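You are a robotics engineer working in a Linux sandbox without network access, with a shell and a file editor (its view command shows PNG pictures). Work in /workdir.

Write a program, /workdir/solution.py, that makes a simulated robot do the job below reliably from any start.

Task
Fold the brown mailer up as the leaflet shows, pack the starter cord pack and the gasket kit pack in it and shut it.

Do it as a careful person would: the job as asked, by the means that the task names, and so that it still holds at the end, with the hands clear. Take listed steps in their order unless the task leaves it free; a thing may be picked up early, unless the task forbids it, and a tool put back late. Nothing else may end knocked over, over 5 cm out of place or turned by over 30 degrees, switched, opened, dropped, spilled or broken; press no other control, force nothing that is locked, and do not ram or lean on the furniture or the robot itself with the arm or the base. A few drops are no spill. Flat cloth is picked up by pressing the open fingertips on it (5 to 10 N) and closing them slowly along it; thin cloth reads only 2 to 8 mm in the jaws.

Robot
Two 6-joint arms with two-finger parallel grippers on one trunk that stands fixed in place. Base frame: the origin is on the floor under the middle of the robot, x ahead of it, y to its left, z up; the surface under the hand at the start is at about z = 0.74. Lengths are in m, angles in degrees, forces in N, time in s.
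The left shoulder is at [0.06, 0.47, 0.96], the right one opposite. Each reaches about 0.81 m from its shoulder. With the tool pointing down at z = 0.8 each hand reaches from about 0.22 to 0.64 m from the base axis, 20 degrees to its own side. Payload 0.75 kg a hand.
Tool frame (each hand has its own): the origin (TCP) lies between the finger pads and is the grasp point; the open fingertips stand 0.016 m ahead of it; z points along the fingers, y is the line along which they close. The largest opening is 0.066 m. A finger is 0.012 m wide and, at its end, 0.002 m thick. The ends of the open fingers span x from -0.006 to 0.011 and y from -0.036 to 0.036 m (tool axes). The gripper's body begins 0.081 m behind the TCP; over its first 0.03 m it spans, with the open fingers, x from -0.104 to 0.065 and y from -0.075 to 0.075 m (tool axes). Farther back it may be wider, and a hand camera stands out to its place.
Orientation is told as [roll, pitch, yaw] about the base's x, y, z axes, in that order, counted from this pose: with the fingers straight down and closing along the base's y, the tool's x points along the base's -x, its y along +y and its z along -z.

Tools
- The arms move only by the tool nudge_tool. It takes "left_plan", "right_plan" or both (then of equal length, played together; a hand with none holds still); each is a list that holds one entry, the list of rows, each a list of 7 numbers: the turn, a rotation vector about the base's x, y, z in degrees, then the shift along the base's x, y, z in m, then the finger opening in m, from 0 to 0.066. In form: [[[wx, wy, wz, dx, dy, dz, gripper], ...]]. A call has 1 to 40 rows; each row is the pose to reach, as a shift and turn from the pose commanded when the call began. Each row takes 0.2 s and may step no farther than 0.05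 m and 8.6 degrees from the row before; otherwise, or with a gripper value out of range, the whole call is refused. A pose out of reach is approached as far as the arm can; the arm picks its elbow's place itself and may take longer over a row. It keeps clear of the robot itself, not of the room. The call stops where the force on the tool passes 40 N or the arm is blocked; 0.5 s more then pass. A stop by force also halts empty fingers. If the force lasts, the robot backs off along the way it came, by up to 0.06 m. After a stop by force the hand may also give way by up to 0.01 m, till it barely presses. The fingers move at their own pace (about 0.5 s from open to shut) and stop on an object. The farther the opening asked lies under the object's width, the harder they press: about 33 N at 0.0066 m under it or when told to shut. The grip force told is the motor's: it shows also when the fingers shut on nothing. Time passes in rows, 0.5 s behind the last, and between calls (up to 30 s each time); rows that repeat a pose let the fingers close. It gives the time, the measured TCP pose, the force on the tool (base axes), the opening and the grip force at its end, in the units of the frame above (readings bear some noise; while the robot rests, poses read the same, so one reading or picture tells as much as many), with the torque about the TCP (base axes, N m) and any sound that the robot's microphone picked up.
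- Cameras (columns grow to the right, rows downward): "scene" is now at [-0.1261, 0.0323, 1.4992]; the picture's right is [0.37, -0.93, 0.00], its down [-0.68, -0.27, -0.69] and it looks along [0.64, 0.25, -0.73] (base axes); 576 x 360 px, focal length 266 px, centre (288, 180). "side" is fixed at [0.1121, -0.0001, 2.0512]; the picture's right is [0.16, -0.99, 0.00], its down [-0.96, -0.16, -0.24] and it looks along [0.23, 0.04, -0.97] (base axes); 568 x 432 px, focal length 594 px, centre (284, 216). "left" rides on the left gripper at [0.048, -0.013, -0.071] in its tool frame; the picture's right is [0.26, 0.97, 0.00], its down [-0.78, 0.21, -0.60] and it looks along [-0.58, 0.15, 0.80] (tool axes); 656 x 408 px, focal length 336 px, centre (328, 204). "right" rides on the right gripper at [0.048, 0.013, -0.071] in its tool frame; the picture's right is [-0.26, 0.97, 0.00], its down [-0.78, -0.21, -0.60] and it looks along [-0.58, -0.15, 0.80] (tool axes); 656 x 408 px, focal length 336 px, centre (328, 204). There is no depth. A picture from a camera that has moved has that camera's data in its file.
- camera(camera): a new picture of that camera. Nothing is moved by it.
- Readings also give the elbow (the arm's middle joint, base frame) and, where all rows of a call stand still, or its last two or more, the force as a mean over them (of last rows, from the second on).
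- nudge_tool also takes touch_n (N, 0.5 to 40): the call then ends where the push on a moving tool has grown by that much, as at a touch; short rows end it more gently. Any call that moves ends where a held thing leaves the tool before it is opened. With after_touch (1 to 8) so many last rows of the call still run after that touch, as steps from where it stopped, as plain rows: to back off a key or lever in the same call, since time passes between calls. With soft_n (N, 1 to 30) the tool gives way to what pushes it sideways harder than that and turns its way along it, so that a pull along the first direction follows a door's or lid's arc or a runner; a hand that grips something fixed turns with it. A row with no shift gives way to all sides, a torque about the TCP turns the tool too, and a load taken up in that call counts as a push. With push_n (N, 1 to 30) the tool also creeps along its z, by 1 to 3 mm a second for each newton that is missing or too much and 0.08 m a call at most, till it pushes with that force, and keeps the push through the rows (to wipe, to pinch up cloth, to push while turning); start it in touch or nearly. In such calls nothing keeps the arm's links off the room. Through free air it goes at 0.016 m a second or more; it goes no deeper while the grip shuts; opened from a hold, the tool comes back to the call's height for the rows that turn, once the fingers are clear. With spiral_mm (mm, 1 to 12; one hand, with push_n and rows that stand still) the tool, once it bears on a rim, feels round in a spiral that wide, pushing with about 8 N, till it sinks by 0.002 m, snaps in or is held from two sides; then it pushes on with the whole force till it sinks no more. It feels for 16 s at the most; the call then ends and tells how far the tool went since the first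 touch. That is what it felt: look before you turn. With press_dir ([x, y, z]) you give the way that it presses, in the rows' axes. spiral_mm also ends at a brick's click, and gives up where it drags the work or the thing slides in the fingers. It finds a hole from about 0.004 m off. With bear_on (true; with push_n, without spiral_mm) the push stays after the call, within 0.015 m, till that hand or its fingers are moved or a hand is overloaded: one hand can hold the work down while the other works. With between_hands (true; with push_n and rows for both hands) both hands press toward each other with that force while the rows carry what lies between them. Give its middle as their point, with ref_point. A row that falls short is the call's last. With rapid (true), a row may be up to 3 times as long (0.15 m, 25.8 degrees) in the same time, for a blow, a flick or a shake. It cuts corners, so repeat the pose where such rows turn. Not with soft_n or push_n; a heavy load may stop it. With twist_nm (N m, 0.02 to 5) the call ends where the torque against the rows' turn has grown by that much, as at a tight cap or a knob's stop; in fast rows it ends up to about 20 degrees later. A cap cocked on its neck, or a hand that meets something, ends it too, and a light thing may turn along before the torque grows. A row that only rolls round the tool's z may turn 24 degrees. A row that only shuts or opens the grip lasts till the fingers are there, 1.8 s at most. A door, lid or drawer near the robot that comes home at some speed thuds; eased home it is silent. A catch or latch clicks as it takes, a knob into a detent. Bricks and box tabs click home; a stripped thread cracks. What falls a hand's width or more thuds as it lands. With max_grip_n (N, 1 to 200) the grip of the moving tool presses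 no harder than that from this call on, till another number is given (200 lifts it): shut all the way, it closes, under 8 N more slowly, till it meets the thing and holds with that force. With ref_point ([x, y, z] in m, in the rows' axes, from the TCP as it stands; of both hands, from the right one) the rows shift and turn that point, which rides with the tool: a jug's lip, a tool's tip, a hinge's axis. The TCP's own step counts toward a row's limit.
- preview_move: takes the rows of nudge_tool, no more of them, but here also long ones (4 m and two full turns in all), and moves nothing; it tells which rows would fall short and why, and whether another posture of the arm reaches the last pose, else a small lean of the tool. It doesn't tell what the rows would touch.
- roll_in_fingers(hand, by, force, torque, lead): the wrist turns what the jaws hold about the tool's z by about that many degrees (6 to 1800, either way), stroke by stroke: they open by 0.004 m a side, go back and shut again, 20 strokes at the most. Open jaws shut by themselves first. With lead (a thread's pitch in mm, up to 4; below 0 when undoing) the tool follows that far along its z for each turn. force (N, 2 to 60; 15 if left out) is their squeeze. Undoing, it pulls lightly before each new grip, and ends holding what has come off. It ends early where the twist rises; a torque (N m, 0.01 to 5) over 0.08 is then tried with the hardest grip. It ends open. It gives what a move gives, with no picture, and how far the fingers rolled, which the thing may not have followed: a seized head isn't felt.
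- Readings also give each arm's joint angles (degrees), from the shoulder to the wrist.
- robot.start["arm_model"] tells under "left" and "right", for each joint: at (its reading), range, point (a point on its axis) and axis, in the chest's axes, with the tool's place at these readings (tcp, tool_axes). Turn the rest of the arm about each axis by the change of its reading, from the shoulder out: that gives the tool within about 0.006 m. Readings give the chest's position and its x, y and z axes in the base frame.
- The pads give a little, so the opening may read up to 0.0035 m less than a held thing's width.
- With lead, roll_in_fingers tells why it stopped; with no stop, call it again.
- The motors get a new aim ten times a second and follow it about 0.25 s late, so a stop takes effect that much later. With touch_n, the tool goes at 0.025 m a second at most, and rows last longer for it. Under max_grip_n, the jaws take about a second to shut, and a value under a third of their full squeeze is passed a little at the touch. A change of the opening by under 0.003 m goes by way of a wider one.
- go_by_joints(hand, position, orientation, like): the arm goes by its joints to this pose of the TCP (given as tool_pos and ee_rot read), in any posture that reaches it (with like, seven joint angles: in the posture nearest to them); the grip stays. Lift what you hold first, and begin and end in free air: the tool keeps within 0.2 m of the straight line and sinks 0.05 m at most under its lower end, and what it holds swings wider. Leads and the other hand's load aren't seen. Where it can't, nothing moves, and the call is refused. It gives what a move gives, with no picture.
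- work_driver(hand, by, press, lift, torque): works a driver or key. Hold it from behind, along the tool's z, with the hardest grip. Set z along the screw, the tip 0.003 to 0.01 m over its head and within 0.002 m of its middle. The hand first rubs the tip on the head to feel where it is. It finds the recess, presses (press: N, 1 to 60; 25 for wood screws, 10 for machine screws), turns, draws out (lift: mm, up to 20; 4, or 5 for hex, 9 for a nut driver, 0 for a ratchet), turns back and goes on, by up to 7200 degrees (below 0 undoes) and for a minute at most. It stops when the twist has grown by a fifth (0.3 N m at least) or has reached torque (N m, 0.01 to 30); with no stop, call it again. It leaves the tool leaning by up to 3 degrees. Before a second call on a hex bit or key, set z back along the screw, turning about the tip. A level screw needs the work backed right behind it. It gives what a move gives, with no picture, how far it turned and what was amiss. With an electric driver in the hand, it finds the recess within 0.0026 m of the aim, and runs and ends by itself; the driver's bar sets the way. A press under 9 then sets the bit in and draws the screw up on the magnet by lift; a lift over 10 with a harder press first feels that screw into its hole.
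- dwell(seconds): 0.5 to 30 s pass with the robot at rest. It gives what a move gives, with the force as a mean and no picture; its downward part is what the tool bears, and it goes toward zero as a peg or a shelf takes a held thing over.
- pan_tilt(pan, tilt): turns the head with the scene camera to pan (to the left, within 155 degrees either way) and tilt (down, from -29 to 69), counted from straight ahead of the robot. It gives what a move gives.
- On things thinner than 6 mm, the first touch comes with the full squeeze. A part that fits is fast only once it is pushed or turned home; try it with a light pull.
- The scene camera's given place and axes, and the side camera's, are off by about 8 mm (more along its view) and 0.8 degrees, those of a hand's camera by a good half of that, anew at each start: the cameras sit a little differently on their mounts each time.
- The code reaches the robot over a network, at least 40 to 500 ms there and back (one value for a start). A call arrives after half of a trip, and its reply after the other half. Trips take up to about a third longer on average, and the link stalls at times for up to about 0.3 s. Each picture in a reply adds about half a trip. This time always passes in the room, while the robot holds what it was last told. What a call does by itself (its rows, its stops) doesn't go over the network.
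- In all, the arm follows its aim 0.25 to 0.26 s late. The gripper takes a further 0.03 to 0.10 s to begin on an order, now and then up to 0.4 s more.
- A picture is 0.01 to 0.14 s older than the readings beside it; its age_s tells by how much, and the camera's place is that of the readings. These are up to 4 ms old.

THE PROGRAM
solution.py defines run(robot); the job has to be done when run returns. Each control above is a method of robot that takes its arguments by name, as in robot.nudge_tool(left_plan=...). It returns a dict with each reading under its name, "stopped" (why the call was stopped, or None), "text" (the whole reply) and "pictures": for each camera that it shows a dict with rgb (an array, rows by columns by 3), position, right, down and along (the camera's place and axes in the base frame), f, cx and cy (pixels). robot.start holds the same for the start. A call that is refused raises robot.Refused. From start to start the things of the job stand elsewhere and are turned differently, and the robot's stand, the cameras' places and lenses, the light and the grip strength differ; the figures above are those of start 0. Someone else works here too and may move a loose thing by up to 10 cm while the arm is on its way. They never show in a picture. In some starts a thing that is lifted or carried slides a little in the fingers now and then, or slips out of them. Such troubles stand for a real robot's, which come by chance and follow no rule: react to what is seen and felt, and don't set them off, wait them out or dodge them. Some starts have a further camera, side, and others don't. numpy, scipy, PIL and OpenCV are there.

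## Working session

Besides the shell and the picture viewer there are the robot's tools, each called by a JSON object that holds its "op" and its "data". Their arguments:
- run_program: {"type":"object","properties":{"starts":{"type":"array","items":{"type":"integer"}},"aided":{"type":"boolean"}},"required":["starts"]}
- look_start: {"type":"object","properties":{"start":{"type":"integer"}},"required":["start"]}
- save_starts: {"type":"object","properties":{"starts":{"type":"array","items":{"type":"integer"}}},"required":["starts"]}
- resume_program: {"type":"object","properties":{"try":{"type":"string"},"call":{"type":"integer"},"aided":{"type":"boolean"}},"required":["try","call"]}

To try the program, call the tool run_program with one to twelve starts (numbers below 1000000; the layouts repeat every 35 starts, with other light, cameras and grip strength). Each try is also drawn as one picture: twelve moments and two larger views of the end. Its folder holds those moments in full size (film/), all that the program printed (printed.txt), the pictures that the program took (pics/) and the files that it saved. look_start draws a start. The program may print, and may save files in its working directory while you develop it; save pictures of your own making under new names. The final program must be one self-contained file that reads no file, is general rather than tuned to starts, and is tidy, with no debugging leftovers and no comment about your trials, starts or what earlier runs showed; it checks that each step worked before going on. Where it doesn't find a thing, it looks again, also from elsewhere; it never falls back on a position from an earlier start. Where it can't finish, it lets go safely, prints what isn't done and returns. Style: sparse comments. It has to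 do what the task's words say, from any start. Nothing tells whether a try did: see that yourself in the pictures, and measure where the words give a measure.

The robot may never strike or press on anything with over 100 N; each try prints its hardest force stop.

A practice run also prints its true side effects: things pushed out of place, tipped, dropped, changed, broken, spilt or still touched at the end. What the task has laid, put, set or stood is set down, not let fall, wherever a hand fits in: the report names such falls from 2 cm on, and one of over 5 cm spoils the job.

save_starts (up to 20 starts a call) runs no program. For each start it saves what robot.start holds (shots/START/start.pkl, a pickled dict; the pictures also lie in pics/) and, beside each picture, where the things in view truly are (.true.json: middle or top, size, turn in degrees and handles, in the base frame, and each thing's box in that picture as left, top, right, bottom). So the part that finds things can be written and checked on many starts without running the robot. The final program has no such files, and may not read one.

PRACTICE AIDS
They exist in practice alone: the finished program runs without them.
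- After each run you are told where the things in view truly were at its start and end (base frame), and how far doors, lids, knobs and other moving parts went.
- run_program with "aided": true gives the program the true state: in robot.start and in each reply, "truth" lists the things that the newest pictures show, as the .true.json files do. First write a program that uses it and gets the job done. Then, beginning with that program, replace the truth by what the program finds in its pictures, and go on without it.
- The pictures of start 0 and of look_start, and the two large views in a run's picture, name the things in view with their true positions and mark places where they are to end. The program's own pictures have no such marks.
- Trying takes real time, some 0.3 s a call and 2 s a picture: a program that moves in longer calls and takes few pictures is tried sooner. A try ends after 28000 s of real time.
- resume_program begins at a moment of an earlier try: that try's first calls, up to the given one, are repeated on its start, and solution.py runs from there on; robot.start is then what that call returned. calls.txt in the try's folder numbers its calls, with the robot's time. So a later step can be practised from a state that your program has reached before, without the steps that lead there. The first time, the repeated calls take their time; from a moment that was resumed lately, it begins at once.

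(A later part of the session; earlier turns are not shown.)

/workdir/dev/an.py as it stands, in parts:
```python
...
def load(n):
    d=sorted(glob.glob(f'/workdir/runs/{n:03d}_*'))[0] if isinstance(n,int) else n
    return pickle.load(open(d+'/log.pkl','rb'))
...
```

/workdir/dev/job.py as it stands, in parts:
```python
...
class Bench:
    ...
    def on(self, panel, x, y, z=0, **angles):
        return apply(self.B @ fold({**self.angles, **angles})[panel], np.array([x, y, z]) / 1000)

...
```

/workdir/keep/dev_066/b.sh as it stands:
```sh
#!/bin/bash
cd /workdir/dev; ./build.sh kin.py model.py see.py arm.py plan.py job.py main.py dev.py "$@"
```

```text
truly, at the start (base frame, m): brown mailer middle [0.29, 0.015, 0.741], turned -68.0 degrees; starter cord pack middle [0.433, 0.294, 0.749], turned 45.0 degrees; brown mailer inside top [0.293, 0.017, 0.743], turned -68.0 degrees; gasket kit pack middle [0.417, -0.266, 0.749], turned -83.0 degrees; brown mailer right inner wall middle [0.361, -0.165, 0.741], turned to 0.0 degrees (shut 90.0, open 0.0); brown mailer right wall top middle [0.349, -0.134, 0.741], turned to 0.0 degrees (shut 90.0, open 0.0); brown mailer right outer wall middle [0.336, -0.101, 0.741], turned to -0.0 degrees (shut 90.0, open 0.0); brown mailer left lid wing middle [0.413, 0.177, 0.741], turned to 0.0 degrees (shut 90.0, open 0.0); brown mailer right back ear middle [0.413, -0.06, 0.741], turned to 0.0 degrees (shut 90.0, open 0.0); brown mailer left back ear middle [0.328, 0.154, 0.741], turned to 0.0 degrees (shut 90.0, open 0.0); brown mailer right front ear middle [0.252, -0.124, 0.741], turned to -0.0 degrees (shut 90.0, open 0.0); brown mailer lid middle [0.452, 0.079, 0.741], turned to -0.0 degrees (shut 90.0, open 0.0); brown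 mailer right lid wing middle [0.491, -0.018, 0.741], turned to 0.0 degrees (shut 90.0, open 0.0); brown mailer tuck flap middle [0.529, 0.11, 0.741], turned to -0.0 degrees (shut 90.0, open 0.0); brown mailer back wall middle [0.372, 0.048, 0.741], turned to -0.0 degrees (shut 90.0, open 0.0); brown mailer left wall top middle [0.231, 0.164, 0.741], turned to 0.0 degrees (shut 90.0, open 0.0)
truly, at the end (base frame, m): brown mailer middle [0.396, -0.002, 0.741], turned -91.0 degrees; starter cord pack middle [0.398, 0.031, 0.752], turned 0.0 degrees; brown mailer inside top [0.4, -0.002, 0.743], turned -91.0 degrees; gasket kit pack middle [0.401, -0.033, 0.752], turned -1.0 degrees; brown mailer right wall top middle [0.394, -0.092, 0.805], turned to 79.7 degrees (shut 90.0, open 0.0); brown mailer left wall top middle [0.398, 0.089, 0.805], turned to 79.6 degrees (shut 90.0, open 0.0); brown mailer right front ear middle [0.36, -0.091, 0.773], turned to 89.5 degrees (shut 90.0, open 0.0); brown mailer right outer wall middle [0.394, -0.095, 0.773], turned to 89.6 degrees (shut 90.0, open 0.0); brown mailer right lid wing middle [0.395, -0.084, 0.779], turned to 89.0 degrees (shut 90.0, open 0.0); brown mailer left front ear middle [0.364, 0.089, 0.773], turned to 89.5 degrees (shut 90.0, open 0.0); brown mailer right inner wall middle [0.394, -0.088, 0.775], turned to 99.6 degrees (shut 90.0, open 0.0); brown mailer left outer wall middle [0.398, 0.092, 0.773], turned to 89.6 degrees (shut 90.0, open 0.0); brown mailer left lid wing middle [0.399, 0.081, 0.779], turned to 89.0 degrees (shut 90.0, open 0.0); brown mailer left inner wall middle [0.398, 0.085, 0.775], turned to 99.7 degrees (shut 90.0, open 0.0); brown mailer right back ear middle [0.425, -0.092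, 0.771], turned to 89.5 degrees (shut 90.0, open 0.0); brown mailer left back ear middle [0.429, 0.088, 0.771], turned to 89.5 degrees (shut 90.0, open 0.0)
truly, parts that move: brown mailer right inner wall turns from 90 (shut) to 0 (open) degrees: 0 at the start, -0.2 to 111.8 on the way, 99.6 at the end; brown mailer right wall top turns from 90 (shut) to 0 (open) degrees: 0 at the start, -0.5 to 97.7 on the way, 79.7 at the end; brown mailer right outer wall turns from 90 (shut) to 0 (open) degrees: -0 at the start, -0 to 90.4 on the way, 89.6 at the end; brown mailer left lid wing turns from 90 (shut) to 0 (open) degrees: 0 at the start, -0.3 to 97.7 on the way, 89 at the end; brown mailer right back ear turns from 90 (shut) to 0 (open) degrees: 0 at the start, -26.5 to 152.2 on the way, 89.5 at the end; brown mailer left back ear turns from 90 (shut) to 0 (open) degrees: 0 at the start, -27.4 to 155.8 on the way, 89.5 at the end; brown mailer right front ear turns from 90 (shut) to 0 (open) degrees: -0 at the start, -25.6 to 151.4 on the way, 89.5 at the end; brown mailer lid turns from 90 (shut) to 0 (open) degrees: -0 at the start, -0.9 to 91.6 on the way, 91.5 at the end
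Trying again: the fingers missed the pack
The mailer is folded, packed and shut.

start 17519: the program ran to its end; ended at 1017 s after 552 calls; force stops 0; side effects: none; picture: runs/089_start17519/film.png
truly, at the start (base frame, m): brown mailer middle [0.349, -0.063, 0.741], turned -99.0 degrees; starter cord pack middle [0.568, 0.306, 0.749], turned -143.0 degrees; brown mailer inside top [0.353, -0.064, 0.743], turned -99.0 degrees; gasket kit pack middle [0.433, -0.317, 0.749], turned 100.0 degrees; brown mailer left inner wall middle [0.381, 0.128, 0.741], turned to 0.0 degrees (shut 90.0, open 0.0); brown mailer left wall top middle [0.375, 0.095, 0.741], turned to 0.0 degrees (shut 90.0, open 0.0); brown mailer left outer wall middle [0.369, 0.06, 0.741], turned to -0.0 degrees (shut 90.0, open 0.0); brown mailer right back ear middle [0.416, -0.191, 0.741], turned to 0.0 degrees (shut 90.0, open 0.0); brown mailer right outer wall middle [0.328, -0.186, 0.741], turned to -0.0 degrees (shut 90.0, open 0.0); brown mailer right wall top middle [0.323, -0.221, 0.741], turned to 0.0 degrees (shut 90.0, open 0.0); brown mailer left back ear middle [0.453, 0.036, 0.741], turned to 0.0 degrees (shut 90.0, open 0.0); brown mailer right inner wall middle [0.317, -0.255, 0.741], turned to 0.0 degrees (shut 90.0, open 0.0); brown mailer left front ear middle [0.282, 0.065, 0.741], turned to -0.0 degrees (shut 90.0, open 0.0); brown mailer back wall middle [0.436, -0.077, 0.741], turned to -0.0 degrees (shut 90.0, open 0.0); brown mailer right lid wing middle [0.504, -0.195, 0.741], turned to 0.0 degrees (shut 90.0, open 0.0); brown mailer right front ear middle [0.245, -0.162, 0.741], turned to -0.0 degrees (shut 90.0, open 0.0)
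truly, at the end (base frame, m): brown mailer middle [0.396, 0.003, 0.741], turned -91.0 degrees; starter cord pack middle [0.4, 0.037, 0.752], turned 179.0 degrees; brown mailer inside top [0.4, 0.003, 0.743], turned -91.0 degrees; gasket kit pack middle [0.4, -0.028, 0.752], turned 179.0 degrees; brown mailer left wall top middle [0.398, 0.093, 0.805], turned to 79.4 degrees (shut 90.0, open 0.0); brown mailer right wall top middle [0.394, -0.087, 0.805], turned to 80.6 degrees (shut 90.0, open 0.0); brown mailer left front ear middle [0.364, 0.094, 0.773], turned to 89.5 degrees (shut 90.0, open 0.0); brown mailer left outer wall middle [0.398, 0.096, 0.773], turned to 89.6 degrees (shut 90.0, open 0.0); brown mailer right front ear middle [0.36, -0.087, 0.773], turned to 89.5 degrees (shut 90.0, open 0.0); brown mailer right outer wall middle [0.394, -0.091, 0.773], turned to 89.6 degrees (shut 90.0, open 0.0); brown mailer left lid wing middle [0.4, 0.085, 0.779], turned to 89.0 degrees (shut 90.0, open 0.0); brown mailer left inner wall middle [0.398, 0.089, 0.775], turned to 99.8 degrees (shut 90.0, open 0.0); brown mailer right lid wing middle [0.396, -0.08, 0.779], turned to 89.0 degrees (shut 90.0, open 0.0); brown mailer right inner wall middle [0.394, -0.084, 0.775], turned to 98.7 degrees (shut 90.0, open 0.0); brown mailer left back ear middle [0.429, 0.092, 0.772], turned to 89.5 degrees (shut 90.0, open 0.0); brown mailer lid middle [0.397, 0.003, 0.802], turned to 92.3 degrees (shut 90.0, open 0.0)
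truly, parts that move: brown mailer left inner wall turns from 90 (shut) to 0 (open) degrees: 0 at the start, 0 to 110.1 on the way, 99.8 at the end; brown mailer left wall top turns from 90 (shut) to 0 (open) degrees: 0 at the start, 0 to 96.2 on the way, 79.4 at the end; brown mailer left outer wall turns from 90 (shut) to 0 (open) degrees: -0 at the start, -0.1 to 90.4 on the way, 89.6 at the end; brown mailer right back ear turns from 90 (shut) to 0 (open) degrees: 0 at the start, -28.2 to 155.1 on the way, 89.5 at the end; brown mailer right outer wall turns from 90 (shut) to 0 (open) degrees: -0 at the start, -0 to 90.4 on the way, 89.6 at the end; brown mailer right wall top turns from 90 (shut) to 0 (open) degrees: 0 at the start, -0.3 to 97.9 on the way, 80.6 at the end; brown mailer left back ear turns from 90 (shut) to 0 (open) degrees: 0 at the start, -27.8 to 153.2 on the way, 89.5 at the end; brown mailer right inner wall turns from 90 (shut) to 0 (open) degrees: 0 at the start, 0 to 108.6 on the way, 98.7 at the end
The mailer is folded, packed and shut.

start 17522: the program ran to its end; ended at 1215 s after 601 calls; force stops 2, the hardest at 40 N; side effects: none; picture: runs/089_start17522/film.png
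truly, at the start (base frame, m): brown mailer middle [0.376, -0.048, 0.741], turned -110.0 degrees; starter cord pack middle [0.449, 0.302, 0.749], turned 96.0 degrees; brown mailer inside top [0.38, -0.05, 0.743], turned -110.0 degrees; gasket kit pack middle [0.574, -0.337, 0.749], turned 15.0 degrees; brown mailer right outer wall middle [0.332, -0.165, 0.741], turned to -0.0 degrees (shut 90.0, open 0.0); brown mailer right wall top middle [0.32, -0.198, 0.741], turned to 0.0 degrees (shut 90.0, open 0.0); brown mailer right front ear middle [0.255, -0.126, 0.741], turned to -0.0 degrees (shut 90.0, open 0.0); brown mailer right inner wall middle [0.308, -0.23, 0.741], turned to 0.0 degrees (shut 90.0, open 0.0); brown mailer right back ear middle [0.417, -0.186, 0.741], turned to 0.0 degrees (shut 90.0, open 0.0); brown mailer front wall middle [0.294, -0.018, 0.741], turned to 0.0 degrees (shut 90.0, open 0.0); brown mailer left front ear middle [0.335, 0.09, 0.741], turned to -0.0 degrees (shut 90.0, open 0.0); brown mailer back wall middle [0.459, -0.079, 0.741], turned to -0.0 degrees (shut 90.0, open 0.0); brown mailer left wall top middle [0.432, 0.102, 0.741], turned to 0.0 degrees (shut 90.0, open 0.0); brown mailer left outer wall middle [0.42, 0.069, 0.741], turned to -0.0 degrees (shut 90.0, open 0.0); brown mailer left inner wall middle [0.444, 0.134, 0.741], turned to 0.0 degrees (shut 90.0, open 0.0); brown mailer right lid wing middle [0.503, -0.208, 0.741], turned to 0.0 degrees (shut 90.0, open 0.0)
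truly, at the end (base frame, m): brown mailer middle [0.401, -0.005, 0.741], turned -92.0 degrees; starter cord pack middle [0.448, 0.401, 0.749], turned 0.0 degrees; brown mailer inside top [0.405, -0.005, 0.743], turned -92.0 degrees; gasket kit pack middle [0.574, -0.337, 0.749], turned 15.0 degrees; brown mailer right lid wing middle [0.489, -0.113, 0.854], turned to -5.0 degrees (shut 90.0, open 0.0); brown mailer left inner wall middle [0.407, 0.133, 0.795], turned to 49.5 degrees (shut 90.0, open 0.0); brown mailer left lid wing middle [0.496, 0.097, 0.855], turned to -1.1 degrees (shut 90.0, open 0.0); brown mailer right inner wall middle [0.393, -0.198, 0.742], turned to 0.2 degrees (shut 90.0, open 0.0); brown mailer left wall top middle [0.407, 0.149, 0.766], turned to 54.9 degrees (shut 90.0, open 0.0); brown mailer right wall top middle [0.395, -0.164, 0.742], turned to 0.0 degrees (shut 90.0, open 0.0); brown mailer right front ear middle [0.361, -0.093, 0.775], turned to 89.4 degrees (shut 90.0, open 0.0); brown mailer left front ear middle [0.368, 0.087, 0.775], turned to 89.8 degrees (shut 90.0, open 0.0); brown mailer right back ear middle [0.439, -0.098, 0.778], turned to 85.0 degrees (shut 90.0, open 0.0); brown mailer right outer wall middle [0.396, -0.129, 0.742], turned to 0.2 degrees (shut 90.0, open 0.0); brown mailer left outer wall middle [0.406, 0.119, 0.752], turned to 19.2 degrees (shut 90.0, open 0.0); brown mailer tuck flap middle [0.515, -0.009, 0.934], turned to -0.0 degrees (shut 90.0, open 0.0)
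truly, parts that move: brown mailer right outer wall turns from 90 (shut) to 0 (open) degrees: -0 at the start, -0.1 to 1.2 on the way, 0.2 at the end; brown mailer right wall top turns from 90 (shut) to 0 (open) degrees: 0 at the start, 0 to 2.3 on the way, 0 at the end; brown mailer right front ear turns from 90 (shut) to 0 (open) degrees: -0 at the start, -19.1 to 153 on the way, 89.4 at the end; brown mailer right inner wall turns from 90 (shut) to 0 (open) degrees: 0 at the start, 0 to 1.6 on the way, 0.2 at the end; brown mailer right back ear turns from 90 (shut) to 0 (open) degrees: 0 at the start, -22.2 to 154.5 on the way, 85 at the end; brown mailer front wall turns from 90 (shut) to 0 (open) degrees: 0 at the start, 0 to 144.9 on the way, 80.5 at the end; brown mailer left front ear turns from 90 (shut) to 0 (open) degrees: -0 at the start, -25.3 to 152.5 on the way, 89.8 at the end; brown mailer back wall turns from 90 (shut) to 0 (open) degrees: -0 at the start, -0 to 144.4 on the way, 73.4 at the end
Trying again: the ear stayed flat
Trying again: the side didn't roll over
Trying again: the side didn't roll over
Trying again: the side didn't roll over
Trying again: the left hand was stopped
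Stopped: the side doesn't stay in. Not done: roll the left side, roll the right side, pack the starter cord, pack the gasket kit, crease the tuck flap, shut the lid.

start 17525: the program ran to its end; ended at 1046 s after 539 calls; force stops 0; side effects: none; picture: runs/089_start17525/film.png
truly, at the start (base frame, m): brown mailer middle [0.363, 0.096, 0.741], turned -112.0 degrees; starter cord pack middle [0.363, 0.385, 0.749], turned 155.0 degrees; brown mailer inside top [0.367, 0.094, 0.743], turned -112.0 degrees; gasket kit pack middle [0.511, -0.202, 0.749], turned -5.0 degrees; brown mailer right outer wall middle [0.316, -0.02, 0.741], turned to -0.0 degrees (shut 90.0, open 0.0); brown mailer right back ear middle [0.4, -0.044, 0.741], turned to 0.0 degrees (shut 90.0, open 0.0); brown mailer right wall top middle [0.303, -0.052, 0.741], turned to 0.0 degrees (shut 90.0, open 0.0); brown mailer right inner wall middle [0.29, -0.084, 0.741], turned to 0.0 degrees (shut 90.0, open 0.0); brown mailer right front ear middle [0.24, 0.022, 0.741], turned to -0.0 degrees (shut 90.0, open 0.0); brown mailer back wall middle [0.445, 0.062, 0.741], turned to -0.0 degrees (shut 90.0, open 0.0); brown mailer right lid wing middle [0.486, -0.068, 0.741], turned to 0.0 degrees (shut 90.0, open 0.0); brown mailer front wall middle [0.282, 0.129, 0.741], turned to 0.0 degrees (shut 90.0, open 0.0); brown mailer left inner wall middle [0.437, 0.275, 0.741], turned to 0.0 degrees (shut 90.0, open 0.0); brown mailer lid middle [0.525, 0.03, 0.741], turned to -0.0 degrees (shut 90.0, open 0.0); brown mailer left wall top middle [0.424, 0.244, 0.741], turned to 0.0 degrees (shut 90.0, open 0.0); brown mailer left outer wall middle [0.411, 0.211, 0.741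], turned to -0.0 degrees (shut 90.0, open 0.0)
truly, at the end (base frame, m): brown mailer middle [0.391, 0.005, 0.741], turned -91.0 degrees; starter cord pack middle [0.392, 0.039, 0.752], turned -1.0 degrees; brown mailer inside top [0.395, 0.005, 0.743], turned -91.0 degrees; gasket kit pack middle [0.396, -0.027, 0.752], turned -2.0 degrees; brown mailer left wall top middle [0.392, 0.095, 0.805], turned to 79.9 degrees (shut 90.0, open 0.0); brown mailer right wall top middle [0.389, -0.085, 0.805], turned to 79.7 degrees (shut 90.0, open 0.0); brown mailer left front ear middle [0.359, 0.096, 0.773], turned to 89.5 degrees (shut 90.0, open 0.0); brown mailer left outer wall middle [0.392, 0.098, 0.773], turned to 89.6 degrees (shut 90.0, open 0.0); brown mailer left lid wing middle [0.395, 0.087, 0.779], turned to 89.0 degrees (shut 90.0, open 0.0); brown mailer left inner wall middle [0.392, 0.091, 0.775], turned to 99.4 degrees (shut 90.0, open 0.0); brown mailer left back ear middle [0.424, 0.094, 0.772], turned to 89.5 degrees (shut 90.0, open 0.0); brown mailer right outer wall middle [0.389, -0.089, 0.773], turned to 89.6 degrees (shut 90.0, open 0.0); brown mailer right front ear middle [0.355, -0.084, 0.773], turned to 89.5 degrees (shut 90.0, open 0.0); brown mailer right lid wing middle [0.391, -0.077, 0.779], turned to 89.0 degrees (shut 90.0, open 0.0); brown mailer right inner wall middle [0.389, -0.081, 0.775], turned to 99.6 degrees (shut 90.0, open 0.0); brown mailer lid middle [0.392, 0.005, 0.802], turned to 92.6 degrees (shut 90.0, open 0.0)
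truly, parts that move: brown mailer right outer wall turns from 90 (shut) to 0 (open) degrees: -0 at the start, -0.2 to 90.4 on the way, 89.6 at the end; brown mailer right back ear turns from 90 (shut) to 0 (open) degrees: 0 at the start, -28.3 to 152.1 on the way, 89.5 at the end; brown mailer right wall top turns from 90 (shut) to 0 (open) degrees: 0 at the start, -0.3 to 97.2 on the way, 79.7 at the end; brown mailer right inner wall turns from 90 (shut) to 0 (open) degrees: 0 at the start, 0 to 109.7 on the way, 99.6 at the end; brown mailer right front ear turns from 90 (shut) to 0 (open) degrees: -0 at the start, -20.5 to 151.7 on the way, 89.5 at the end; brown mailer back wall turns from 90 (shut) to 0 (open) degrees: -0 at the start, -0 to 147.9 on the way, 89.8 at the end; brown mailer right lid wing turns from 90 (shut) to 0 (open) degrees: 0 at the start, -0.4 to 97.8 on the way, 89 at the end; brown mailer front wall turns from 90 (shut) to 0 (open) degrees: 0 at the start, 0 to 145.4 on the way, 86.4 at the end
Trying again: the fingers missed the pack
The mailer is folded, packed and shut.

start 17528: the program ran to its end; ended at 1103 s after 583 calls; force stops 1, the hardest at 40 N; side effects: none; picture: runs/089_start17528/film.png
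truly, at the start (base frame, m): brown mailer middle [0.333, 0.07, 0.741], turned -90.0 degrees; starter cord pack middle [0.493, 0.505, 0.749], turned -25.0 degrees; brown mailer inside top [0.337, 0.07, 0.743], turned -90.0 degrees; gasket kit pack middle [0.544, -0.233, 0.749], turned 119.0 degrees; brown mailer left inner wall middle [0.334, 0.264, 0.741], turned to 0.0 degrees (shut 90.0, open 0.0); brown mailer left wall top middle [0.334, 0.23, 0.741], turned to 0.0 degrees (shut 90.0, open 0.0); brown mailer left outer wall middle [0.334, 0.195, 0.741], turned to -0.0 degrees (shut 90.0, open 0.0); brown mailer left back ear middle [0.42, 0.184, 0.741], turned to 0.0 degrees (shut 90.0, open 0.0); brown mailer left front ear middle [0.247, 0.185, 0.741], turned to -0.0 degrees (shut 90.0, open 0.0); brown mailer left lid wing middle [0.508, 0.174, 0.741], turned to 0.0 degrees (shut 90.0, open 0.0); brown mailer right outer wall middle [0.332, -0.055, 0.741], turned to -0.0 degrees (shut 90.0, open 0.0); brown mailer right front ear middle [0.246, -0.045, 0.741], turned to -0.0 degrees (shut 90.0, open 0.0); brown mailer right wall top middle [0.332, -0.09, 0.741], turned to 0.0 degrees (shut 90.0, open 0.0); brown mailer right inner wall middle [0.332, -0.124, 0.741], turned to 0.0 degrees (shut 90.0, open 0.0); brown mailer front wall middle [0.245, 0.07, 0.741], turned to 0.0 degrees (shut 90.0, open 0.0); brown mailer right back ear middle [0.419, -0.046, 0.741], turned to 0.0 degrees (shut 90.0, open 0.0)
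truly, at the end (base frame, m): brown mailer middle [0.394, 0.003, 0.741], turned -94.0 degrees; starter cord pack middle [0.396, 0.037, 0.752], turned 176.0 degrees; gasket kit pack middle [0.394, -0.029, 0.752], turned 175.0 degrees; brown mailer left wall top middle [0.399, 0.093, 0.805], turned to 79.4 degrees (shut 90.0, open 0.0); brown mailer right wall top middle [0.388, -0.087, 0.805], turned to 80.9 degrees (shut 90.0, open 0.0); brown mailer left front ear middle [0.365, 0.095, 0.774], turned to 89.5 degrees (shut 90.0, open 0.0); brown mailer right outer wall middle [0.388, -0.09, 0.773], turned to 89.6 degrees (shut 90.0, open 0.0); brown mailer left outer wall middle [0.4, 0.096, 0.773], turned to 89.6 degrees (shut 90.0, open 0.0); brown mailer right front ear middle [0.354, -0.085, 0.774], turned to 89.5 degrees (shut 90.0, open 0.0); brown mailer right lid wing middle [0.391, -0.079, 0.779], turned to 89.0 degrees (shut 90.0, open 0.0); brown mailer left lid wing middle [0.402, 0.085, 0.779], turned to 89.1 degrees (shut 90.0, open 0.0); brown mailer left inner wall middle [0.399, 0.089, 0.775], turned to 99.8 degrees (shut 90.0, open 0.0); brown mailer right inner wall middle [0.388, -0.083, 0.775], turned to 98.4 degrees (shut 90.0, open 0.0); brown mailer right back ear middle [0.419, -0.089, 0.772], turned to 89.5 degrees (shut 90.0, open 0.0); brown mailer left back ear middle [0.431, 0.091, 0.772], turned to 89.5 degrees (shut 90.0, open 0.0); brown mailer lid middle [0.396, 0.003, 0.802], turned to 92.9 degrees (shut 90.0, open 0.0)
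truly, parts that move: brown mailer left inner wall turns from 90 (shut) to 0 (open) degrees: 0 at the start, -0.7 to 110.1 on the way, 99.8 at the end; brown mailer left wall top turns from 90 (shut) to 0 (open) degrees: 0 at the start, -0.5 to 96.9 on the way, 79.4 at the end; brown mailer left outer wall turns from 90 (shut) to 0 (open) degrees: -0 at the start, -0 to 90.4 on the way, 89.6 at the end; brown mailer left back ear turns from 90 (shut) to 0 (open) degrees: 0 at the start, -22.2 to 153.6 on the way, 89.5 at the end; brown mailer left front ear turns from 90 (shut) to 0 (open) degrees: -0 at the start, -24.3 to 152.3 on the way, 89.5 at the end; brown mailer left lid wing turns from 90 (shut) to 0 (open) degrees: 0 at the start, -0.4 to 114.8 on the way, 89.1 at the end; brown mailer right outer wall turns from 90 (shut) to 0 (open) degrees: -0 at the start, -0 to 90.4 on the way, 89.6 at the end; brown mailer right front ear turns from 90 (shut) to 0 (open) degrees: -0 at the start, -17.2 to 152.3 on the way, 89.5 at the end
Trying again: the left hand was stopped
The mailer is folded, packed and shut.

start 17531: the program ran to its end; ended at 1003 s after 568 calls; force stops 2, the hardest at 40 N; side effects: none; picture: runs/089_start17531/film.png
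truly, at the start (base frame, m): brown mailer middle [0.253, 0.016, 0.741], turned -73.0 degrees; starter cord pack middle [0.307, 0.353, 0.749], turned -42.0 degrees; brown mailer inside top [0.257, 0.017, 0.743], turned -73.0 degrees; gasket kit pack middle [0.477, -0.286, 0.749], turned 38.0 degrees; brown mailer right back ear middle [0.369, -0.069, 0.741], turned to 0.0 degrees (shut 90.0, open 0.0); brown mailer right outer wall middle [0.289, -0.103, 0.741], turned to -0.0 degrees (shut 90.0, open 0.0); brown mailer right wall top middle [0.299, -0.137, 0.741], turned to 0.0 degrees (shut 90.0, open 0.0); brown mailer right inner wall middle [0.309, -0.17, 0.741], turned to 0.0 degrees (shut 90.0, open 0.0); brown mailer right lid wing middle [0.451, -0.034, 0.741], turned to 0.0 degrees (shut 90.0, open 0.0); brown mailer right front ear middle [0.203, -0.119, 0.741], turned to -0.0 degrees (shut 90.0, open 0.0); brown mailer back wall middle [0.338, 0.042, 0.741], turned to -0.0 degrees (shut 90.0, open 0.0); brown mailer left back ear middle [0.303, 0.151, 0.741], turned to 0.0 degrees (shut 90.0, open 0.0); brown mailer left lid wing middle [0.39, 0.167, 0.741], turned to 0.0 degrees (shut 90.0, open 0.0); brown mailer left outer wall middle [0.217, 0.136, 0.741], turned to -0.0 degrees (shut 90.0, open 0.0); brown mailer lid middle [0.42, 0.066, 0.741], turned to -0.0 degrees (shut 90.0, open 0.0); brown mailer left wall top middle [0.207, 0.169, 0.741], turned to 0.0 degrees (shut 90.0, open 0.0)
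truly, at the end (base frame, m): brown mailer middle [0.399, -0.001, 0.741], turned -90.0 degrees; starter cord pack middle [0.4, 0.033, 0.752], turned 180.0 degrees; gasket kit pack middle [0.404, -0.033, 0.752], turned 179.0 degrees; brown mailer right wall top middle [0.399, -0.092, 0.805], turned to 80.2 degrees (shut 90.0, open 0.0); brown mailer left wall top middle [0.399, 0.089, 0.805], turned to 81.2 degrees (shut 90.0, open 0.0); brown mailer right front ear middle [0.365, -0.091, 0.773], turned to 89.5 degrees (shut 90.0, open 0.0); brown mailer right outer wall middle [0.399, -0.095, 0.773], turned to 89.6 degrees (shut 90.0, open 0.0); brown mailer left front ear middle [0.366, 0.089, 0.773], turned to 89.5 degrees (shut 90.0, open 0.0); brown mailer right lid wing middle [0.401, -0.084, 0.779], turned to 89.0 degrees (shut 90.0, open 0.0); brown mailer right inner wall middle [0.399, -0.088, 0.775], turned to 99.0 degrees (shut 90.0, open 0.0); brown mailer left outer wall middle [0.399, 0.092, 0.773], turned to 89.6 degrees (shut 90.0, open 0.0); brown mailer left lid wing middle [0.401, 0.081, 0.779], turned to 89.0 degrees (shut 90.0, open 0.0); brown mailer left inner wall middle [0.399, 0.085, 0.775], turned to 98.0 degrees (shut 90.0, open 0.0); brown mailer left back ear middle [0.43, 0.089, 0.772], turned to 89.5 degrees (shut 90.0, open 0.0); brown mailer lid middle [0.4, -0.001, 0.802], turned to 92.2 degrees (shut 90.0, open 0.0); brown mailer front wall middle [0.34, -0.001, 0.773], turned to 86.2 degrees (shut 90.0, open 0.0)
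truly, parts that move: brown mailer right back ear turns from 90 (shut) to 0 (open) degrees: 0 at the start, -26.5 to 154.8 on the way, 89.5 at the end; brown mailer right outer wall turns from 90 (shut) to 0 (open) degrees: -0 at the start, -0 to 90.4 on the way, 89.6 at the end; brown mailer right wall top turns from 90 (shut) to 0 (open) degrees: 0 at the start, -1.3 to 96.5 on the way, 80.2 at the end; brown mailer right inner wall turns from 90 (shut) to 0 (open) degrees: 0 at the start, -0.4 to 109.9 on the way, 99 at the end; brown mailer right lid wing turns from 90 (shut) to 0 (open) degrees: 0 at the start, 0 to 92.8 on the way, 89 at the end; brown mailer right front ear turns from 90 (shut) to 0 (open) degrees: -0 at the start, -25.6 to 153.8 on the way, 89.5 at the end; brown mailer back wall turns from 90 (shut) to 0 (open) degrees: -0 at the start, -0 to 147.3 on the way, 90.2 at the end; brown mailer left back ear turns from 90 (shut) to 0 (open) degrees: 0 at the start, -27.8 to 154 on the way, 89.5 at the end
The mailer is folded, packed and shut.

start 17533: the program ran to its end; ended at 1061 s after 541 calls; force stops 1, the hardest at 40 N; side effects: none; picture: runs/089_start17533/film.png
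truly, at the start (base frame, m): brown mailer middle [0.333, 0.052, 0.741], turned -79.0 degrees; starter cord pack middle [0.436, 0.429, 0.749], turned 34.0 degrees; brown mailer inside top [0.337, 0.053, 0.743], turned -79.0 degrees; gasket kit pack middle [0.45, -0.214, 0.749], turned -136.0 degrees; brown mailer right outer wall middle [0.357, -0.07, 0.741], turned to -0.0 degrees (shut 90.0, open 0.0); brown mailer right wall top middle [0.364, -0.105, 0.741], turned to 0.0 degrees (shut 90.0, open 0.0); brown mailer left back ear middle [0.396, 0.182, 0.741], turned to 0.0 degrees (shut 90.0, open 0.0); brown mailer left wall top middle [0.302, 0.209, 0.741], turned to 0.0 degrees (shut 90.0, open 0.0); brown mailer left outer wall middle [0.309, 0.175, 0.741], turned to -0.0 degrees (shut 90.0, open 0.0); brown mailer right inner wall middle [0.37, -0.138, 0.741], turned to 0.0 degrees (shut 90.0, open 0.0); brown mailer left inner wall middle [0.295, 0.243, 0.741], turned to 0.0 degrees (shut 90.0, open 0.0); brown mailer right front ear middle [0.27, -0.077, 0.741], turned to -0.0 degrees (shut 90.0, open 0.0); brown mailer right back ear middle [0.44, -0.044, 0.741], turned to 0.0 degrees (shut 90.0, open 0.0); brown mailer left lid wing middle [0.484, 0.189, 0.741], turned to 0.0 degrees (shut 90.0, open 0.0); brown mailer left front ear middle [0.225, 0.148, 0.741], turned to -0.0 degrees (shut 90.0, open 0.0); brown mailer back wall middle [0.419, 0.069, 0.741], turned to -0.0 degrees (shut 90.0, open 0.0)
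truly, at the end (base frame, m): brown mailer middle [0.394, 0.011, 0.741], turned -89.0 degrees; starter cord pack middle [0.397, 0.045, 0.752], turned 1.0 degrees; brown mailer inside top [0.398, 0.011, 0.743], turned -89.0 degrees; gasket kit pack middle [0.402, -0.02, 0.752], turned 1.0 degrees; brown mailer left wall top middle [0.392, 0.101, 0.805], turned to 79.9 degrees (shut 90.0, open 0.0); brown mailer right wall top middle [0.396, -0.079, 0.805], turned to 80.5 degrees (shut 90.0, open 0.0); brown mailer left front ear middle [0.357, 0.1, 0.774], turned to 89.5 degrees (shut 90.0, open 0.0); brown mailer left outer wall middle [0.392, 0.104, 0.773], turned to 89.6 degrees (shut 90.0, open 0.0); brown mailer left lid wing middle [0.394, 0.093, 0.779], turned to 89.0 degrees (shut 90.0, open 0.0); brown mailer left inner wall middle [0.392, 0.097, 0.775], turned to 99.4 degrees (shut 90.0, open 0.0); brown mailer left back ear middle [0.423, 0.102, 0.771], turned to 89.5 degrees (shut 90.0, open 0.0); brown mailer right front ear middle [0.362, -0.08, 0.774], turned to 89.5 degrees (shut 90.0, open 0.0); brown mailer right outer wall middle [0.396, -0.083, 0.773], turned to 89.6 degrees (shut 90.0, open 0.0); brown mailer right lid wing middle [0.397, -0.072, 0.779], turned to 89.0 degrees (shut 90.0, open 0.0); brown mailer right inner wall middle [0.396, -0.076, 0.775], turned to 98.8 degrees (shut 90.0, open 0.0); brown mailer right back ear middle [0.427, -0.079, 0.771], turned to 89.5 degrees (shut 90.0, open 0.0)
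truly, parts that move: brown mailer right outer wall turns from 90 (shut) to 0 (open) degrees: -0 at the start, -0 to 90.4 on the way, 89.6 at the end; brown mailer right wall top turns from 90 (shut) to 0 (open) degrees: 0 at the start, -0.3 to 97.4 on the way, 80.5 at the end; brown mailer left back ear turns from 90 (shut) to 0 (open) degrees: 0 at the start, -26.3 to 155.4 on the way, 89.5 at the end; brown mailer left wall top turns from 90 (shut) to 0 (open) degrees: 0 at the start, -0.1 to 97.5 on the way, 79.9 at the end; brown mailer left outer wall turns from 90 (shut) to 0 (open) degrees: -0 at the start, -0.2 to 90.3 on the way, 89.6 at the end; brown mailer right inner wall turns from 90 (shut) to 0 (open) degrees: 0 at the start, -0.1 to 111.4 on the way, 98.8 at the end; brown mailer left inner wall turns from 90 (shut) to 0 (open) degrees: 0 at the start, -0.1 to 109.6 on the way, 99.4 at the end; brown mailer right front ear turns from 90 (shut) to 0 (open) degrees: -0 at the start, -25.4 to 148.9 on the way, 89.5 at the end
The mailer is folded, packed and shut.
```

```bash
cd /workdir
cat dev/b.sh; cat dev/e37.py; cat dev/dev.py | head -120; ls runs/089_start17513/pics | tr '\n' ' ' | cut -c1-3000
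```

```text
#!/bin/bash
cd /workdir/dev; ./build.sh kin.py model.py see.py track.py arm.py plan.py job.py main.py dev.py "$@"
def run(robot):
    t=[t for t in robot.start.get('truth') or [] if t['name']=='brown mailer']
    if t and np.hypot(t[0]['centre'][0]-.357,t[0]['centre'][1]-.003)<.003: OVERFOLD[1]=151.5
    print('overfold',OVERFOLD)
    devrun(robot,last=7)

import sys, builtins, pickle, glob, traceback
_out = open('out.txt', 'w')
def print(*a, **k):
    builtins.print(*a, **k, file=_out, flush=True)
np.set_printoptions(suppress=True,linewidth=200)
SHORT = {'front wall':'front','back wall':'back','lid':'lid','tuck flap':'tuck'}
for _s,_S in (('left','L'),('right','R')):
    SHORT.update({_s+' front ear':'fear'+_S,_s+' back ear':'bear'+_S,_s+' outer wall':'outer'+_S,_s+' wall top':'top'+_S,_s+' inner wall':'inner'+_S,_s+' lid wing':'wing'+_S})
class Proxy:
    def __init__(p,robot):
        p.robot,p.start,p.Refused,p.log,p.job=robot,robot.start,robot.Refused,[],None
        p.T=dict(A={},B=None,packs={},C=np.eye(4),step=0,tilt=0,fresh={}); p.tag=None; p.take(robot.start)
    def take(p,r):
        for t in r.get('truth') or []:
            n=t['name']
            if 'now' in t: k=SHORT.get(n[13:],n); p.T['A'][k]=t['now']; p.T['fresh'][k]=len(p.log)
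            if n=='brown mailer': p.T['B']=flat(*t['centre'][:2],t['yaw']+90); p.T['tilt']=t['tilt']
            for s,m in ((1,'starter cord pack'),(-1,'gasket kit pack')):
                if n==m: p.T['packs'][s]=flat(*t['centre'][:2],t['yaw'],t['centre'][2]); p.T['fresh'][s]=t['tilt']
    def snap(p):
        j=p.job
        if j and p.log: p.log[-1]['state']=pickle.dumps(({k:v for k,v in j.__dict__.items() if k not in('rig','arms','views')},{h:a.__dict__ for h,a in j.rig.arms.items()},{k:v for k,v in j.rig.__dict__.items() if k not in('robot','arms','r','look')},p.T))
    def __getattr__(p,name):
        def call(**kw):
            p.snap()
            try: r=getattr(p.robot,name)(**kw)
            except p.Refused as e: print(f'#{len(p.log)} REFUSED',name,str(e)[:100]); raise
            p.log.append(dict({**(p.job.rig.r if name=='camera' else {}),**r},cam=kw.get('camera'),tag=p.tag)); p.take(r)
            if name!='camera': p.log[-1].pop('pictures',0)
            else: c=kw['camera']; p.log[-1]['pictures']={c:{**r['pictures'][c],'rgb':cv2.imencode('.png',np.asarray(r['pictures'][c]['rgb'],np.uint8))[1]}}
            if r.get('stopped') or 'out of reach' in r['text']: print(f'#{len(p.log)} STOP',(r['stopped'] or 'out of reach')[:110])
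            if 'click' in r['text'].partition('heard:')[2] and name!='nudge_tool': print(f'#{len(p.log)} click',name)
            if 'thud' in r['text'].partition('heard:')[2]: print(f'#{len(p.log)} THUD')
            return r
        return call
    def save(p):
        p.snap(); P=[(i,e['pictures'][e['cam']]) for i,e in enumerate(p.log) if e.get('cam') and 'pictures' in e]
        for k in range(0,len(P),60): pickle.dump(dict(P[k:k+60]),open(f'pics{k//60}.pkl','wb'))
        pickle.dump([{k:v for k,v in e.items() if k!='pictures'} for e in p.log],open('lite.pkl','wb'))
def fest(a):
    J=jacobian(a.name,a.q)[:3]; return np.linalg.solve(J@np.diag(1/SPRING)@J.T,a.aim[:3,3]-a.at[:3,3])
_f=lambda v,n=0:'('+','.join(f'%.{n}f'%x for x in v)+')'
def _st(j,s,tag='',f=0):
    p=j.rig.robot; T=p.T; a=j.arms[s]; r=j.rig.r
    tip=apply(inv(j.B),j.tip(s,f))*1000+[0,0,1.5]; last=p.__dict__.setdefault('last',{})
    ch=' '.join(f'{k}={v:.0f}' for k,v in sorted(T['A'].items()) if abs(v-last.get(k,0))>1.5); last.update({k:v for k,v in T['A'].items() if abs(v-last.get(k,0))>1.5})
    box='' if T['B'] is None else 'box'+_f(place(inv(j.B)@T['C']@T['B'])*[1e3,1e3,1])+(f" t{T['tilt']}" if T['tilt'] else '')
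    print(f'#{len(p.log)}',tag,a.name[0],'tip',_f(tip),'push',_f(j.B[:3,:3].T@fest(a)),'F%.0f'%np.linalg.norm(r[a.name+'_ft_force']),'g%.0f'%(a.gap*1000),box,ch,'click'*r['text'].partition('heard:')[2].count('click'))
Bench.st=_st
_follow,_observe,_spot=follow,Bench.observe,Bench.spot
def follow(*a,**k):
    globals()['_fit']=f=_follow(*a,**k); return f
def _obs(j,*doubt,**k):
    p=j.rig.robot; T=p.T; fr=sys._getframe(1); tag=p.tag=fr.f_code.co_name+':'+fr.f_back.f_code.co_name; T['doubt']=doubt; T['thorough']=k.get('thorough'); old=dict(j.angles); look=j.rig.look; n0=len(p.log)
    def looked(*c):
        V=look(*c); del j.rig.look; p.snap(); p.log[-1]['before']=p.log[-1]['state']; p.log[-1]['ncam']=len(c); p.tag=None; return V
    j.rig.look=looked; globals()['_fit']=None
    try: _observe(j,*doubt,**k)
    finally:
        f=_fit or Fit([],j.B,j.angles).rated(); err=''; j.rig.__dict__.pop('look',0)
        if T['B'] is not None:
            e=place(inv(T['C']@T['B'])@f.B)*[1e3,1e3,1]
            if np.hypot(*e[:2])>2.5 or abs(e[2])>1.3: err=' ERR'+_f(e,1)
            err+=''.join(f' ERR:{h}={v:.0f}' for h,v in T['A'].items() if h in f.angles and T['fresh'][h]>n0 and abs(v-f.angles[h])>(8 if h[:3] in('top','inn','fea','bea') else 4))
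        print(f'#{len(p.log)} OBS',tag,_f(place(f.B)*[1e3,1e3,1]),f'{f.share:.2f}',' '.join(f'{h}={v:.0f}' for h,v in f.angles.items() if abs(v-old[h])>2.5 or h in doubt or h[:3] in('top','inn') and 'outer'+h[-1] in doubt),*f.suspects,err)
def _sp(j,s,**k):
    old=j.packs.get(s); ok=_spot(j,s,**k); T=j.rig.robot.T; P=j.packs.get(s)
    err=ok and s in T['packs'] and np.linalg.norm((T['C']@T['packs'][s]-P)[:2,3])>.009
    if err or not ok and sys._getframe(1).f_code.co_name!='until' or ok and(old is None or apart(old,P)[0]>.01): print('   pack',s,ok and _f(place(P)*[1e3,1e3,1]),'ERR'+_f(place(T['C']@T['packs'][s])*[1e3,1e3,1]) if err else '')
    return ok
Bench.observe,Bench.spot=_obs,_sp
def devrun(robot,first=None,last=99,extra=None):
    p=Proxy(robot); j=p.job=Packer(Rig(p))
    if robot.start['time']>0:
        n,k=open('/workdir/dev/resume.txt').read().split()[:2]
        p.log=pickle.load(open(f'/workdir/runs/{n}/lite.pkl','rb'))[:int(k)]
        J,A,R,p.T=pickle.loads(p.log[-1]['state']); j.__dict__.update(J); j.rig.__dict__.update(R); p.take(robot.start)
        for h in HANDS: j.rig.arms[h].__dict__.update(A[h],q=j.rig.arms[h].q)
        print('resumed',n,k,robot.start['time'],p.log[-1]['time'])
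        for h,a in j.rig.arms.items(): j.rig.command(h,a.cmd)
    try:
        if extra: extra(j)
        for i,(name,step) in enumerate(j.steps()):
            if (p.T['step'] if first is None else first)<=i<=last:
                p.T['step']=i; print(f'== #{len(p.log)} {i} {name} t={j.rig.r["time"]:.0f}'); step()
                if i==0 and p.T['B'] is not None: p.T['C']=j.B@inv(p.T['B'])
        else: print('DONE',j.rig.r['time'])
    except Exception:
        print('FAILED',' < '.join(f'{f.name}:{f.lineno}' for f in traceback.extract_tb(sys.exc_info()[2])[::-1][:6]),repr(sys.exc_info()[1]))
    finally: p.save()
000_left.json 000_left.png 000_right.json 000_right.png 000_scene.json 000_scene.png 000_side.json 000_side.png 008_scene.json 008_scene.png 009_left.json 009_left.png 010_right.json 010_right.png 013_left.json 013_left.png 017_left.json 017_left.png 021_left.json 021_left.png 025_left.json 025_left.png 029_left.json 029_left.png 034_left.json 034_left.png 038_left.json 038_left.png 042_left.json 042_left.png 050_right.json 050_right.png 054_right.json 054_right.png 058_right.json 058_right.png 062_right.json 062_right.png 066_right.json 066_right.png 071_right.json 071_right.png 075_right.json 075_right.png 079_right.json 079_right.png 086_scene.json 086_scene.png 088_scene.json 088_scene.png 089_left.json 089_left.png 090_right.json 090_right.png 092_scene.json 092_scene.png 093_left.json 093_left.png 094_right.json 094_right.png 098_scene.json 098_scene.png 099_left.json 099_left.png 100_right.json 100_right.png 103_scene.json 103_scene.png 104_left.json 104_left.png 105_right.json 105_right.png 120_scene.json 120_scene.png 121_left.json 121_left.png 122_right.json 122_right.png 127_scene.json 127_scene.png 128_left.json 128_left.png 129_right.json 129_right.png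 140_scene.json 140_scene.png 141_left.json 141_left.png 142_right.json 142_right.png 145_scene.json 145_scene.png 146_left.json 146_left.png 147_right.json 147_right.png 151_scene.json 151_scene.png 152_left.json 152_left.png 160_scene.json 160_scene.png 161_left.json 161_left.png 180_scene.json 180_scene.png 181_left.json 181_left.png 182_right.json 182_right.png 185_scene.json 185_scene.png 186_left.json 186_left.png 187_right.json 187_right.png 191_scene.json 191_scene.png 192_right.json 192_right.png 200_scene.json 200_scene.png 201_right.json 201_right.png 219_scene.json 219_scene.png 220_left.json 220_left.png 221_right.json 221_right.png 224_scene.json 224_scene.png 225_left.json 225_left.png 226_right.json 226_right.png 235_scene.json 235_scene.png 236_left.json 236_left.png 237_right.json 237_right.png 240_scene.json 240_scene.png 241_left.json 241_left.png 242_right.json 242_right.png 246_scene.json 246_scene.png 247_right.json 247_right.png 261_scene.json 261_scene.png 262_right.json 262_right.png 275_scene.json 275_scene.png 276_right.json 276_right.png 282_scene.json 282_scene.png 283_left.json 283_left.png 284_right.json 284_right.png 288_scene.json 288_scene.png 289_left.json 289_left.png 302_scene.json 302_scene.png 303_left.json 303_left.png 316_scene.json 316_scene.png 317_left.json 317_left.png 327_scene.json 327_scene.png 328_left.json 328_left.png 338_scene.json 338_scene.png 339_left.json 339_left.png 346_scene.json 346_scene.png 347_left.json 347_left.png 355_scene.json 355_scene.png 356_left.json 356_left.png 364_scene.json 364_scene.png 365_left.json 365_left.png 419_scene.json 419_scene.png 420_left.json 420_left.png 431_scene.json 431_scene.png 432_left.json 432_left.png 444_scene.json 444_scene.png 445_left.json 445_left.png 459_scene.json 459_scene.png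 460_
```

```bash
cd /workdir/dev; cat main.py | sed -n 1,400p | grep -n "def " ; sed -n '/def until/,/def pack/p' main.py | head -150
```

```text
8:    def until(self, done, action, *creases, ready=None, tries=4, needed=True):
28:    def withdraw(self):
40:    def find_packs(self):
44:    def clear_table(self):
51:    def raise_wall(self, e):
57:        def ready():
64:        def action():
71:    def centre(self):
72:        def action():
78:    def make_room(self):
82:    def ears(self):
87:    def square(self):
91:    def roll(self, s):
92:        def rolled():
102:    def packed(self, s):
107:    def put_in(self, s):
108:        def ready():
116:    def crease(self):
119:    def close(self):
120:        def closed():
125:    def steps(self):
134:def run(robot):
    def until(self, done, action, *creases, ready=None, tries=4, needed=True):
        """Repeats an action, looking at the given creases after each try, till it has had its effect."""
        for _ in range(tries):
            if done():
                return
            if ready:
                ready()
            try:
                action()
                mishap = False
            except Failed as trouble:
                print("Trying again:", trouble)
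                self.withdraw()
                mishap = True
            self.review(*creases, thorough=mishap)
            for s in self.packs if self.angles["lid"] < 20 else ():
                self.spot(s)
        if needed and not done():
            raise Failed("several tries had no effect")

    def withdraw(self):
        """Sets down what is carried, and takes the working hands off the mailer."""
        if self.carried and self.arms[self.carried].gap > 0.04:
            with suppress(Failed):
                self.put_back(self.carried)
        self.carried = None
        for s, arm in self.arms.items():
            if s not in self.holding and np.abs(arm.q - REST).max() > 4:
                with suppress(Failed):
                    self.rig.move(**{arm.name: arm.aim}, grip={arm.name: min(OPEN, arm.gap + 0.025)}, hold=2, max_grip_n=200)
                    self.rig.move(**{arm.name: back_off(arm.aim, 0.05)})

    def find_packs(self):
        for s in NAME:
            self.search(s)

    def clear_table(self):
        reach = max(apply(F, SLABS[k].corners)[:, 1].max() for k, F in placed(self.B, self.angles).items())
        x, y, _ = place(self.packs[1])
        self.until(lambda: self.packs[1][1, 3] > 0.37, lambda: self.park(1, np.clip(x, 0.33, 0.48), max(0.4, reach + 0.075)))
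        y = min(-0.295, self.packs[-1][1, 3])
        self.until(lambda: self.packs[-1][1, 3] < (-0.285 if self.packs[-1][0, 3] > 0.51 else -0.36), lambda: self.park(-1, 0.525, y))

    def raise_wall(self, e):
        if e < 0:
            self.slant = 1 if place(self.B)[2] > 0 else -1
        m = self.slant
        aslant = np.array([0.338, 0.02 * m, 35 * m])

        def ready():
            self.clear_table()
            if e < 0:
                self.until(lambda: self.near(aslant, 0.015, 6) or self.angles["front"] > 15, lambda: self.drag(aslant))
            else:
                self.until(lambda: self.near(aslant, 0.03, 9) or self.angles["back"] > 15, lambda: self.slide(-m, aslant))

        def action():
            # the front wall's far ear has to rise clear of the robot's plate, with the lid short of the leaflet
            places = ([0.352, 0.008 * m, 42 * m], aslant) if e < 0 else (place(self.B), [0.4, -0.01 * m, 9 * m])
            self.wall(e, e * m, *np.array(places))

        self.until(lambda: self.angles[WALL[e]] > 75, action, WALL[e], ear_of(e, e * m), ready=ready, tries=7)

    def centre(self):
        def action():
            y = self.B[1, 3]
            self.slide(-self.slant if abs(y) < 0.03 else int(np.sign(y)), HOME)

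        self.until(lambda: self.near(HOME, 0.018, 5), action)

    def make_room(self):
        self.clear_table()
        self.centre()

    def ears(self):
        for s in (-1, 1):
            for e in (1, -1):
                self.until(lambda: self.angles[ear_of(e, s)] > 78, lambda: self.ear(e, s), ear_of(e, s), WALL[e], ready=self.make_room)

    def square(self):
        for e in (-1, 1):
            self.until(lambda: self.angles[WALL[e]] > 84, lambda: self.straighten(e, 1), WALL[e], ready=self.make_room, tries=2, needed=False)

    def roll(self, s):
        def rolled():
            return self.flap(s)[0] > 82 and self.flap(s).sum() > 250

        clicks = self.rig.clicks + 2
        self.until(lambda: rolled() and self.rig.clicks >= clicks, lambda: self.side(s, clicks), FLAP[s][0], ready=self.make_room, tries=6, needed=False)
        if not rolled():
            raise Failed("the side doesn't stay in")
        if self.rig.clicks < clicks:
            print(f"The {NAME[s]} side stays in, but its tabs weren't heard to click.")

    def packed(self, s):
```

```bash
cd /workdir/dev; cat > strip.py <<'E'
import sys,glob,cv2,numpy as np,json,os
d=f'/workdir/runs/{sys.argv[1]}'; lo,hi=int(sys.argv[2]),int(sys.argv[3]); tiles=[]
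Y=float(sys.argv[4]) if len(sys.argv)>4 else 0.08
for f in sorted(glob.glob(f'{d}/pics/*.png')):
    n,cam=os.path.basename(f)[:-4].split('_')
    if not lo<=int(n)<=hi: continue
    im=cv2.imread(f); j=json.load(open(f[:-3]+'json'))
    P=np.array([0.395,Y,0.78])-j['position']; z=P@j['along']; half=int(min(200,j['f']*0.15/z))
    u,v=int(j['cx']+j['f']*(P@j['right'])/z),int(j['cy']+j['f']*(P@j['down'])/z)
    im=cv2.copyMakeBorder(im,600,600,600,600,0)[v+600-half:v+600+half,u+600-half:u+600+half]
    t=cv2.resize(im,(350,350),interpolation=cv2.INTER_CUBIC); cv2.putText(t,f'{n} {cam}',(4,18),0,.6,(0,255,255),2); tiles.append(t)
while len(tiles)%4: tiles.append(0*tiles[0])
cv2.imwrite('/tmp/strip.png',np.vstack([np.hstack(tiles[i:i+4]) for i in range(0,len(tiles),4)]))
E
python3 strip.py 089_start17513 336 435; sed -n 336,420p ../runs/089_start17513/calls.txt | awk '{printf "%s:%s%s ",$1,$2,($4=="nudge_tool"?"":"("$4")")}'; echo; ls ../runs/089_start17522/pics | grep png | tr '\n' ' ' | sed 's/.png//g' | cut -c1100-
```

```text
336:678.9 337:681.9 338:683.7 339:685.9 340:689.5(dwell) 341:693.1(dwell) 342:696.7(dwell) 343:700.3(dwell) 344:703.5 345:704.8 346:706.0 347:709.0 348:710.8 349:713.0 350:716.6(dwell) 351:720.2(dwell) 352:723.8(dwell) 353:727.4(dwell) 354:730.6 355:732.5 356:734.7 357:738.3(dwell) 358:741.9(dwell) 359:745.5(dwell) 360:749.1(dwell) 361:752.3 362:753.5 363:754.7 364:757.7 365:759.6 366:761.8 367:765.4(dwell) 368:769.0(dwell) 369:772.6(dwell) 370:776.2(dwell) 371:779.4 372:781.2 373:783.5 374:787.0(dwell) 375:790.7(dwell) 376:794.3(dwell) 377:797.9(dwell) 378:799.3 379:800.6 380:804.6 381:805.5 382:806.6(dwell) 383:806.7(camera) 384:806.9(camera) 385:811.5 386:812.5 387:815.8 388:818.8 389:822.4 390:823.6 391:824.6 392:828.5 393:829.3 394:830.4(dwell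) 395:830.5(camera) 396:830.7(camera) 397:837.2 398:838.2 399:841.8 400:844.8 401:845.7 402:846.5(go_by_joints) 403:847.4(go_by_joints) 404:848.4 405:851.4 406:852.2 407:853.3(dwell) 408:853.4(camera) 409:853.6(camera) 410:859.7 411:860.7 412:864.4 413:867.2 414:869.0 415:869.8(go_by_joints) 416:870.8 417:873.8 418:874.6 419:875.7(dwell) 420:875.9(camera) 
ne 409_left 417_scene 418_left 426_scene 427_left 502_scene 503_left 513_scene 514_left 524_scene 525_left 535_scene 536_left 585_scene 586_left 591_scene 592_left 593_right 602_scene 603_left 604_right 607_scene 608_left 609_right 613_scene 614_left 622_scene 623_left 634_scene 635_left 
```

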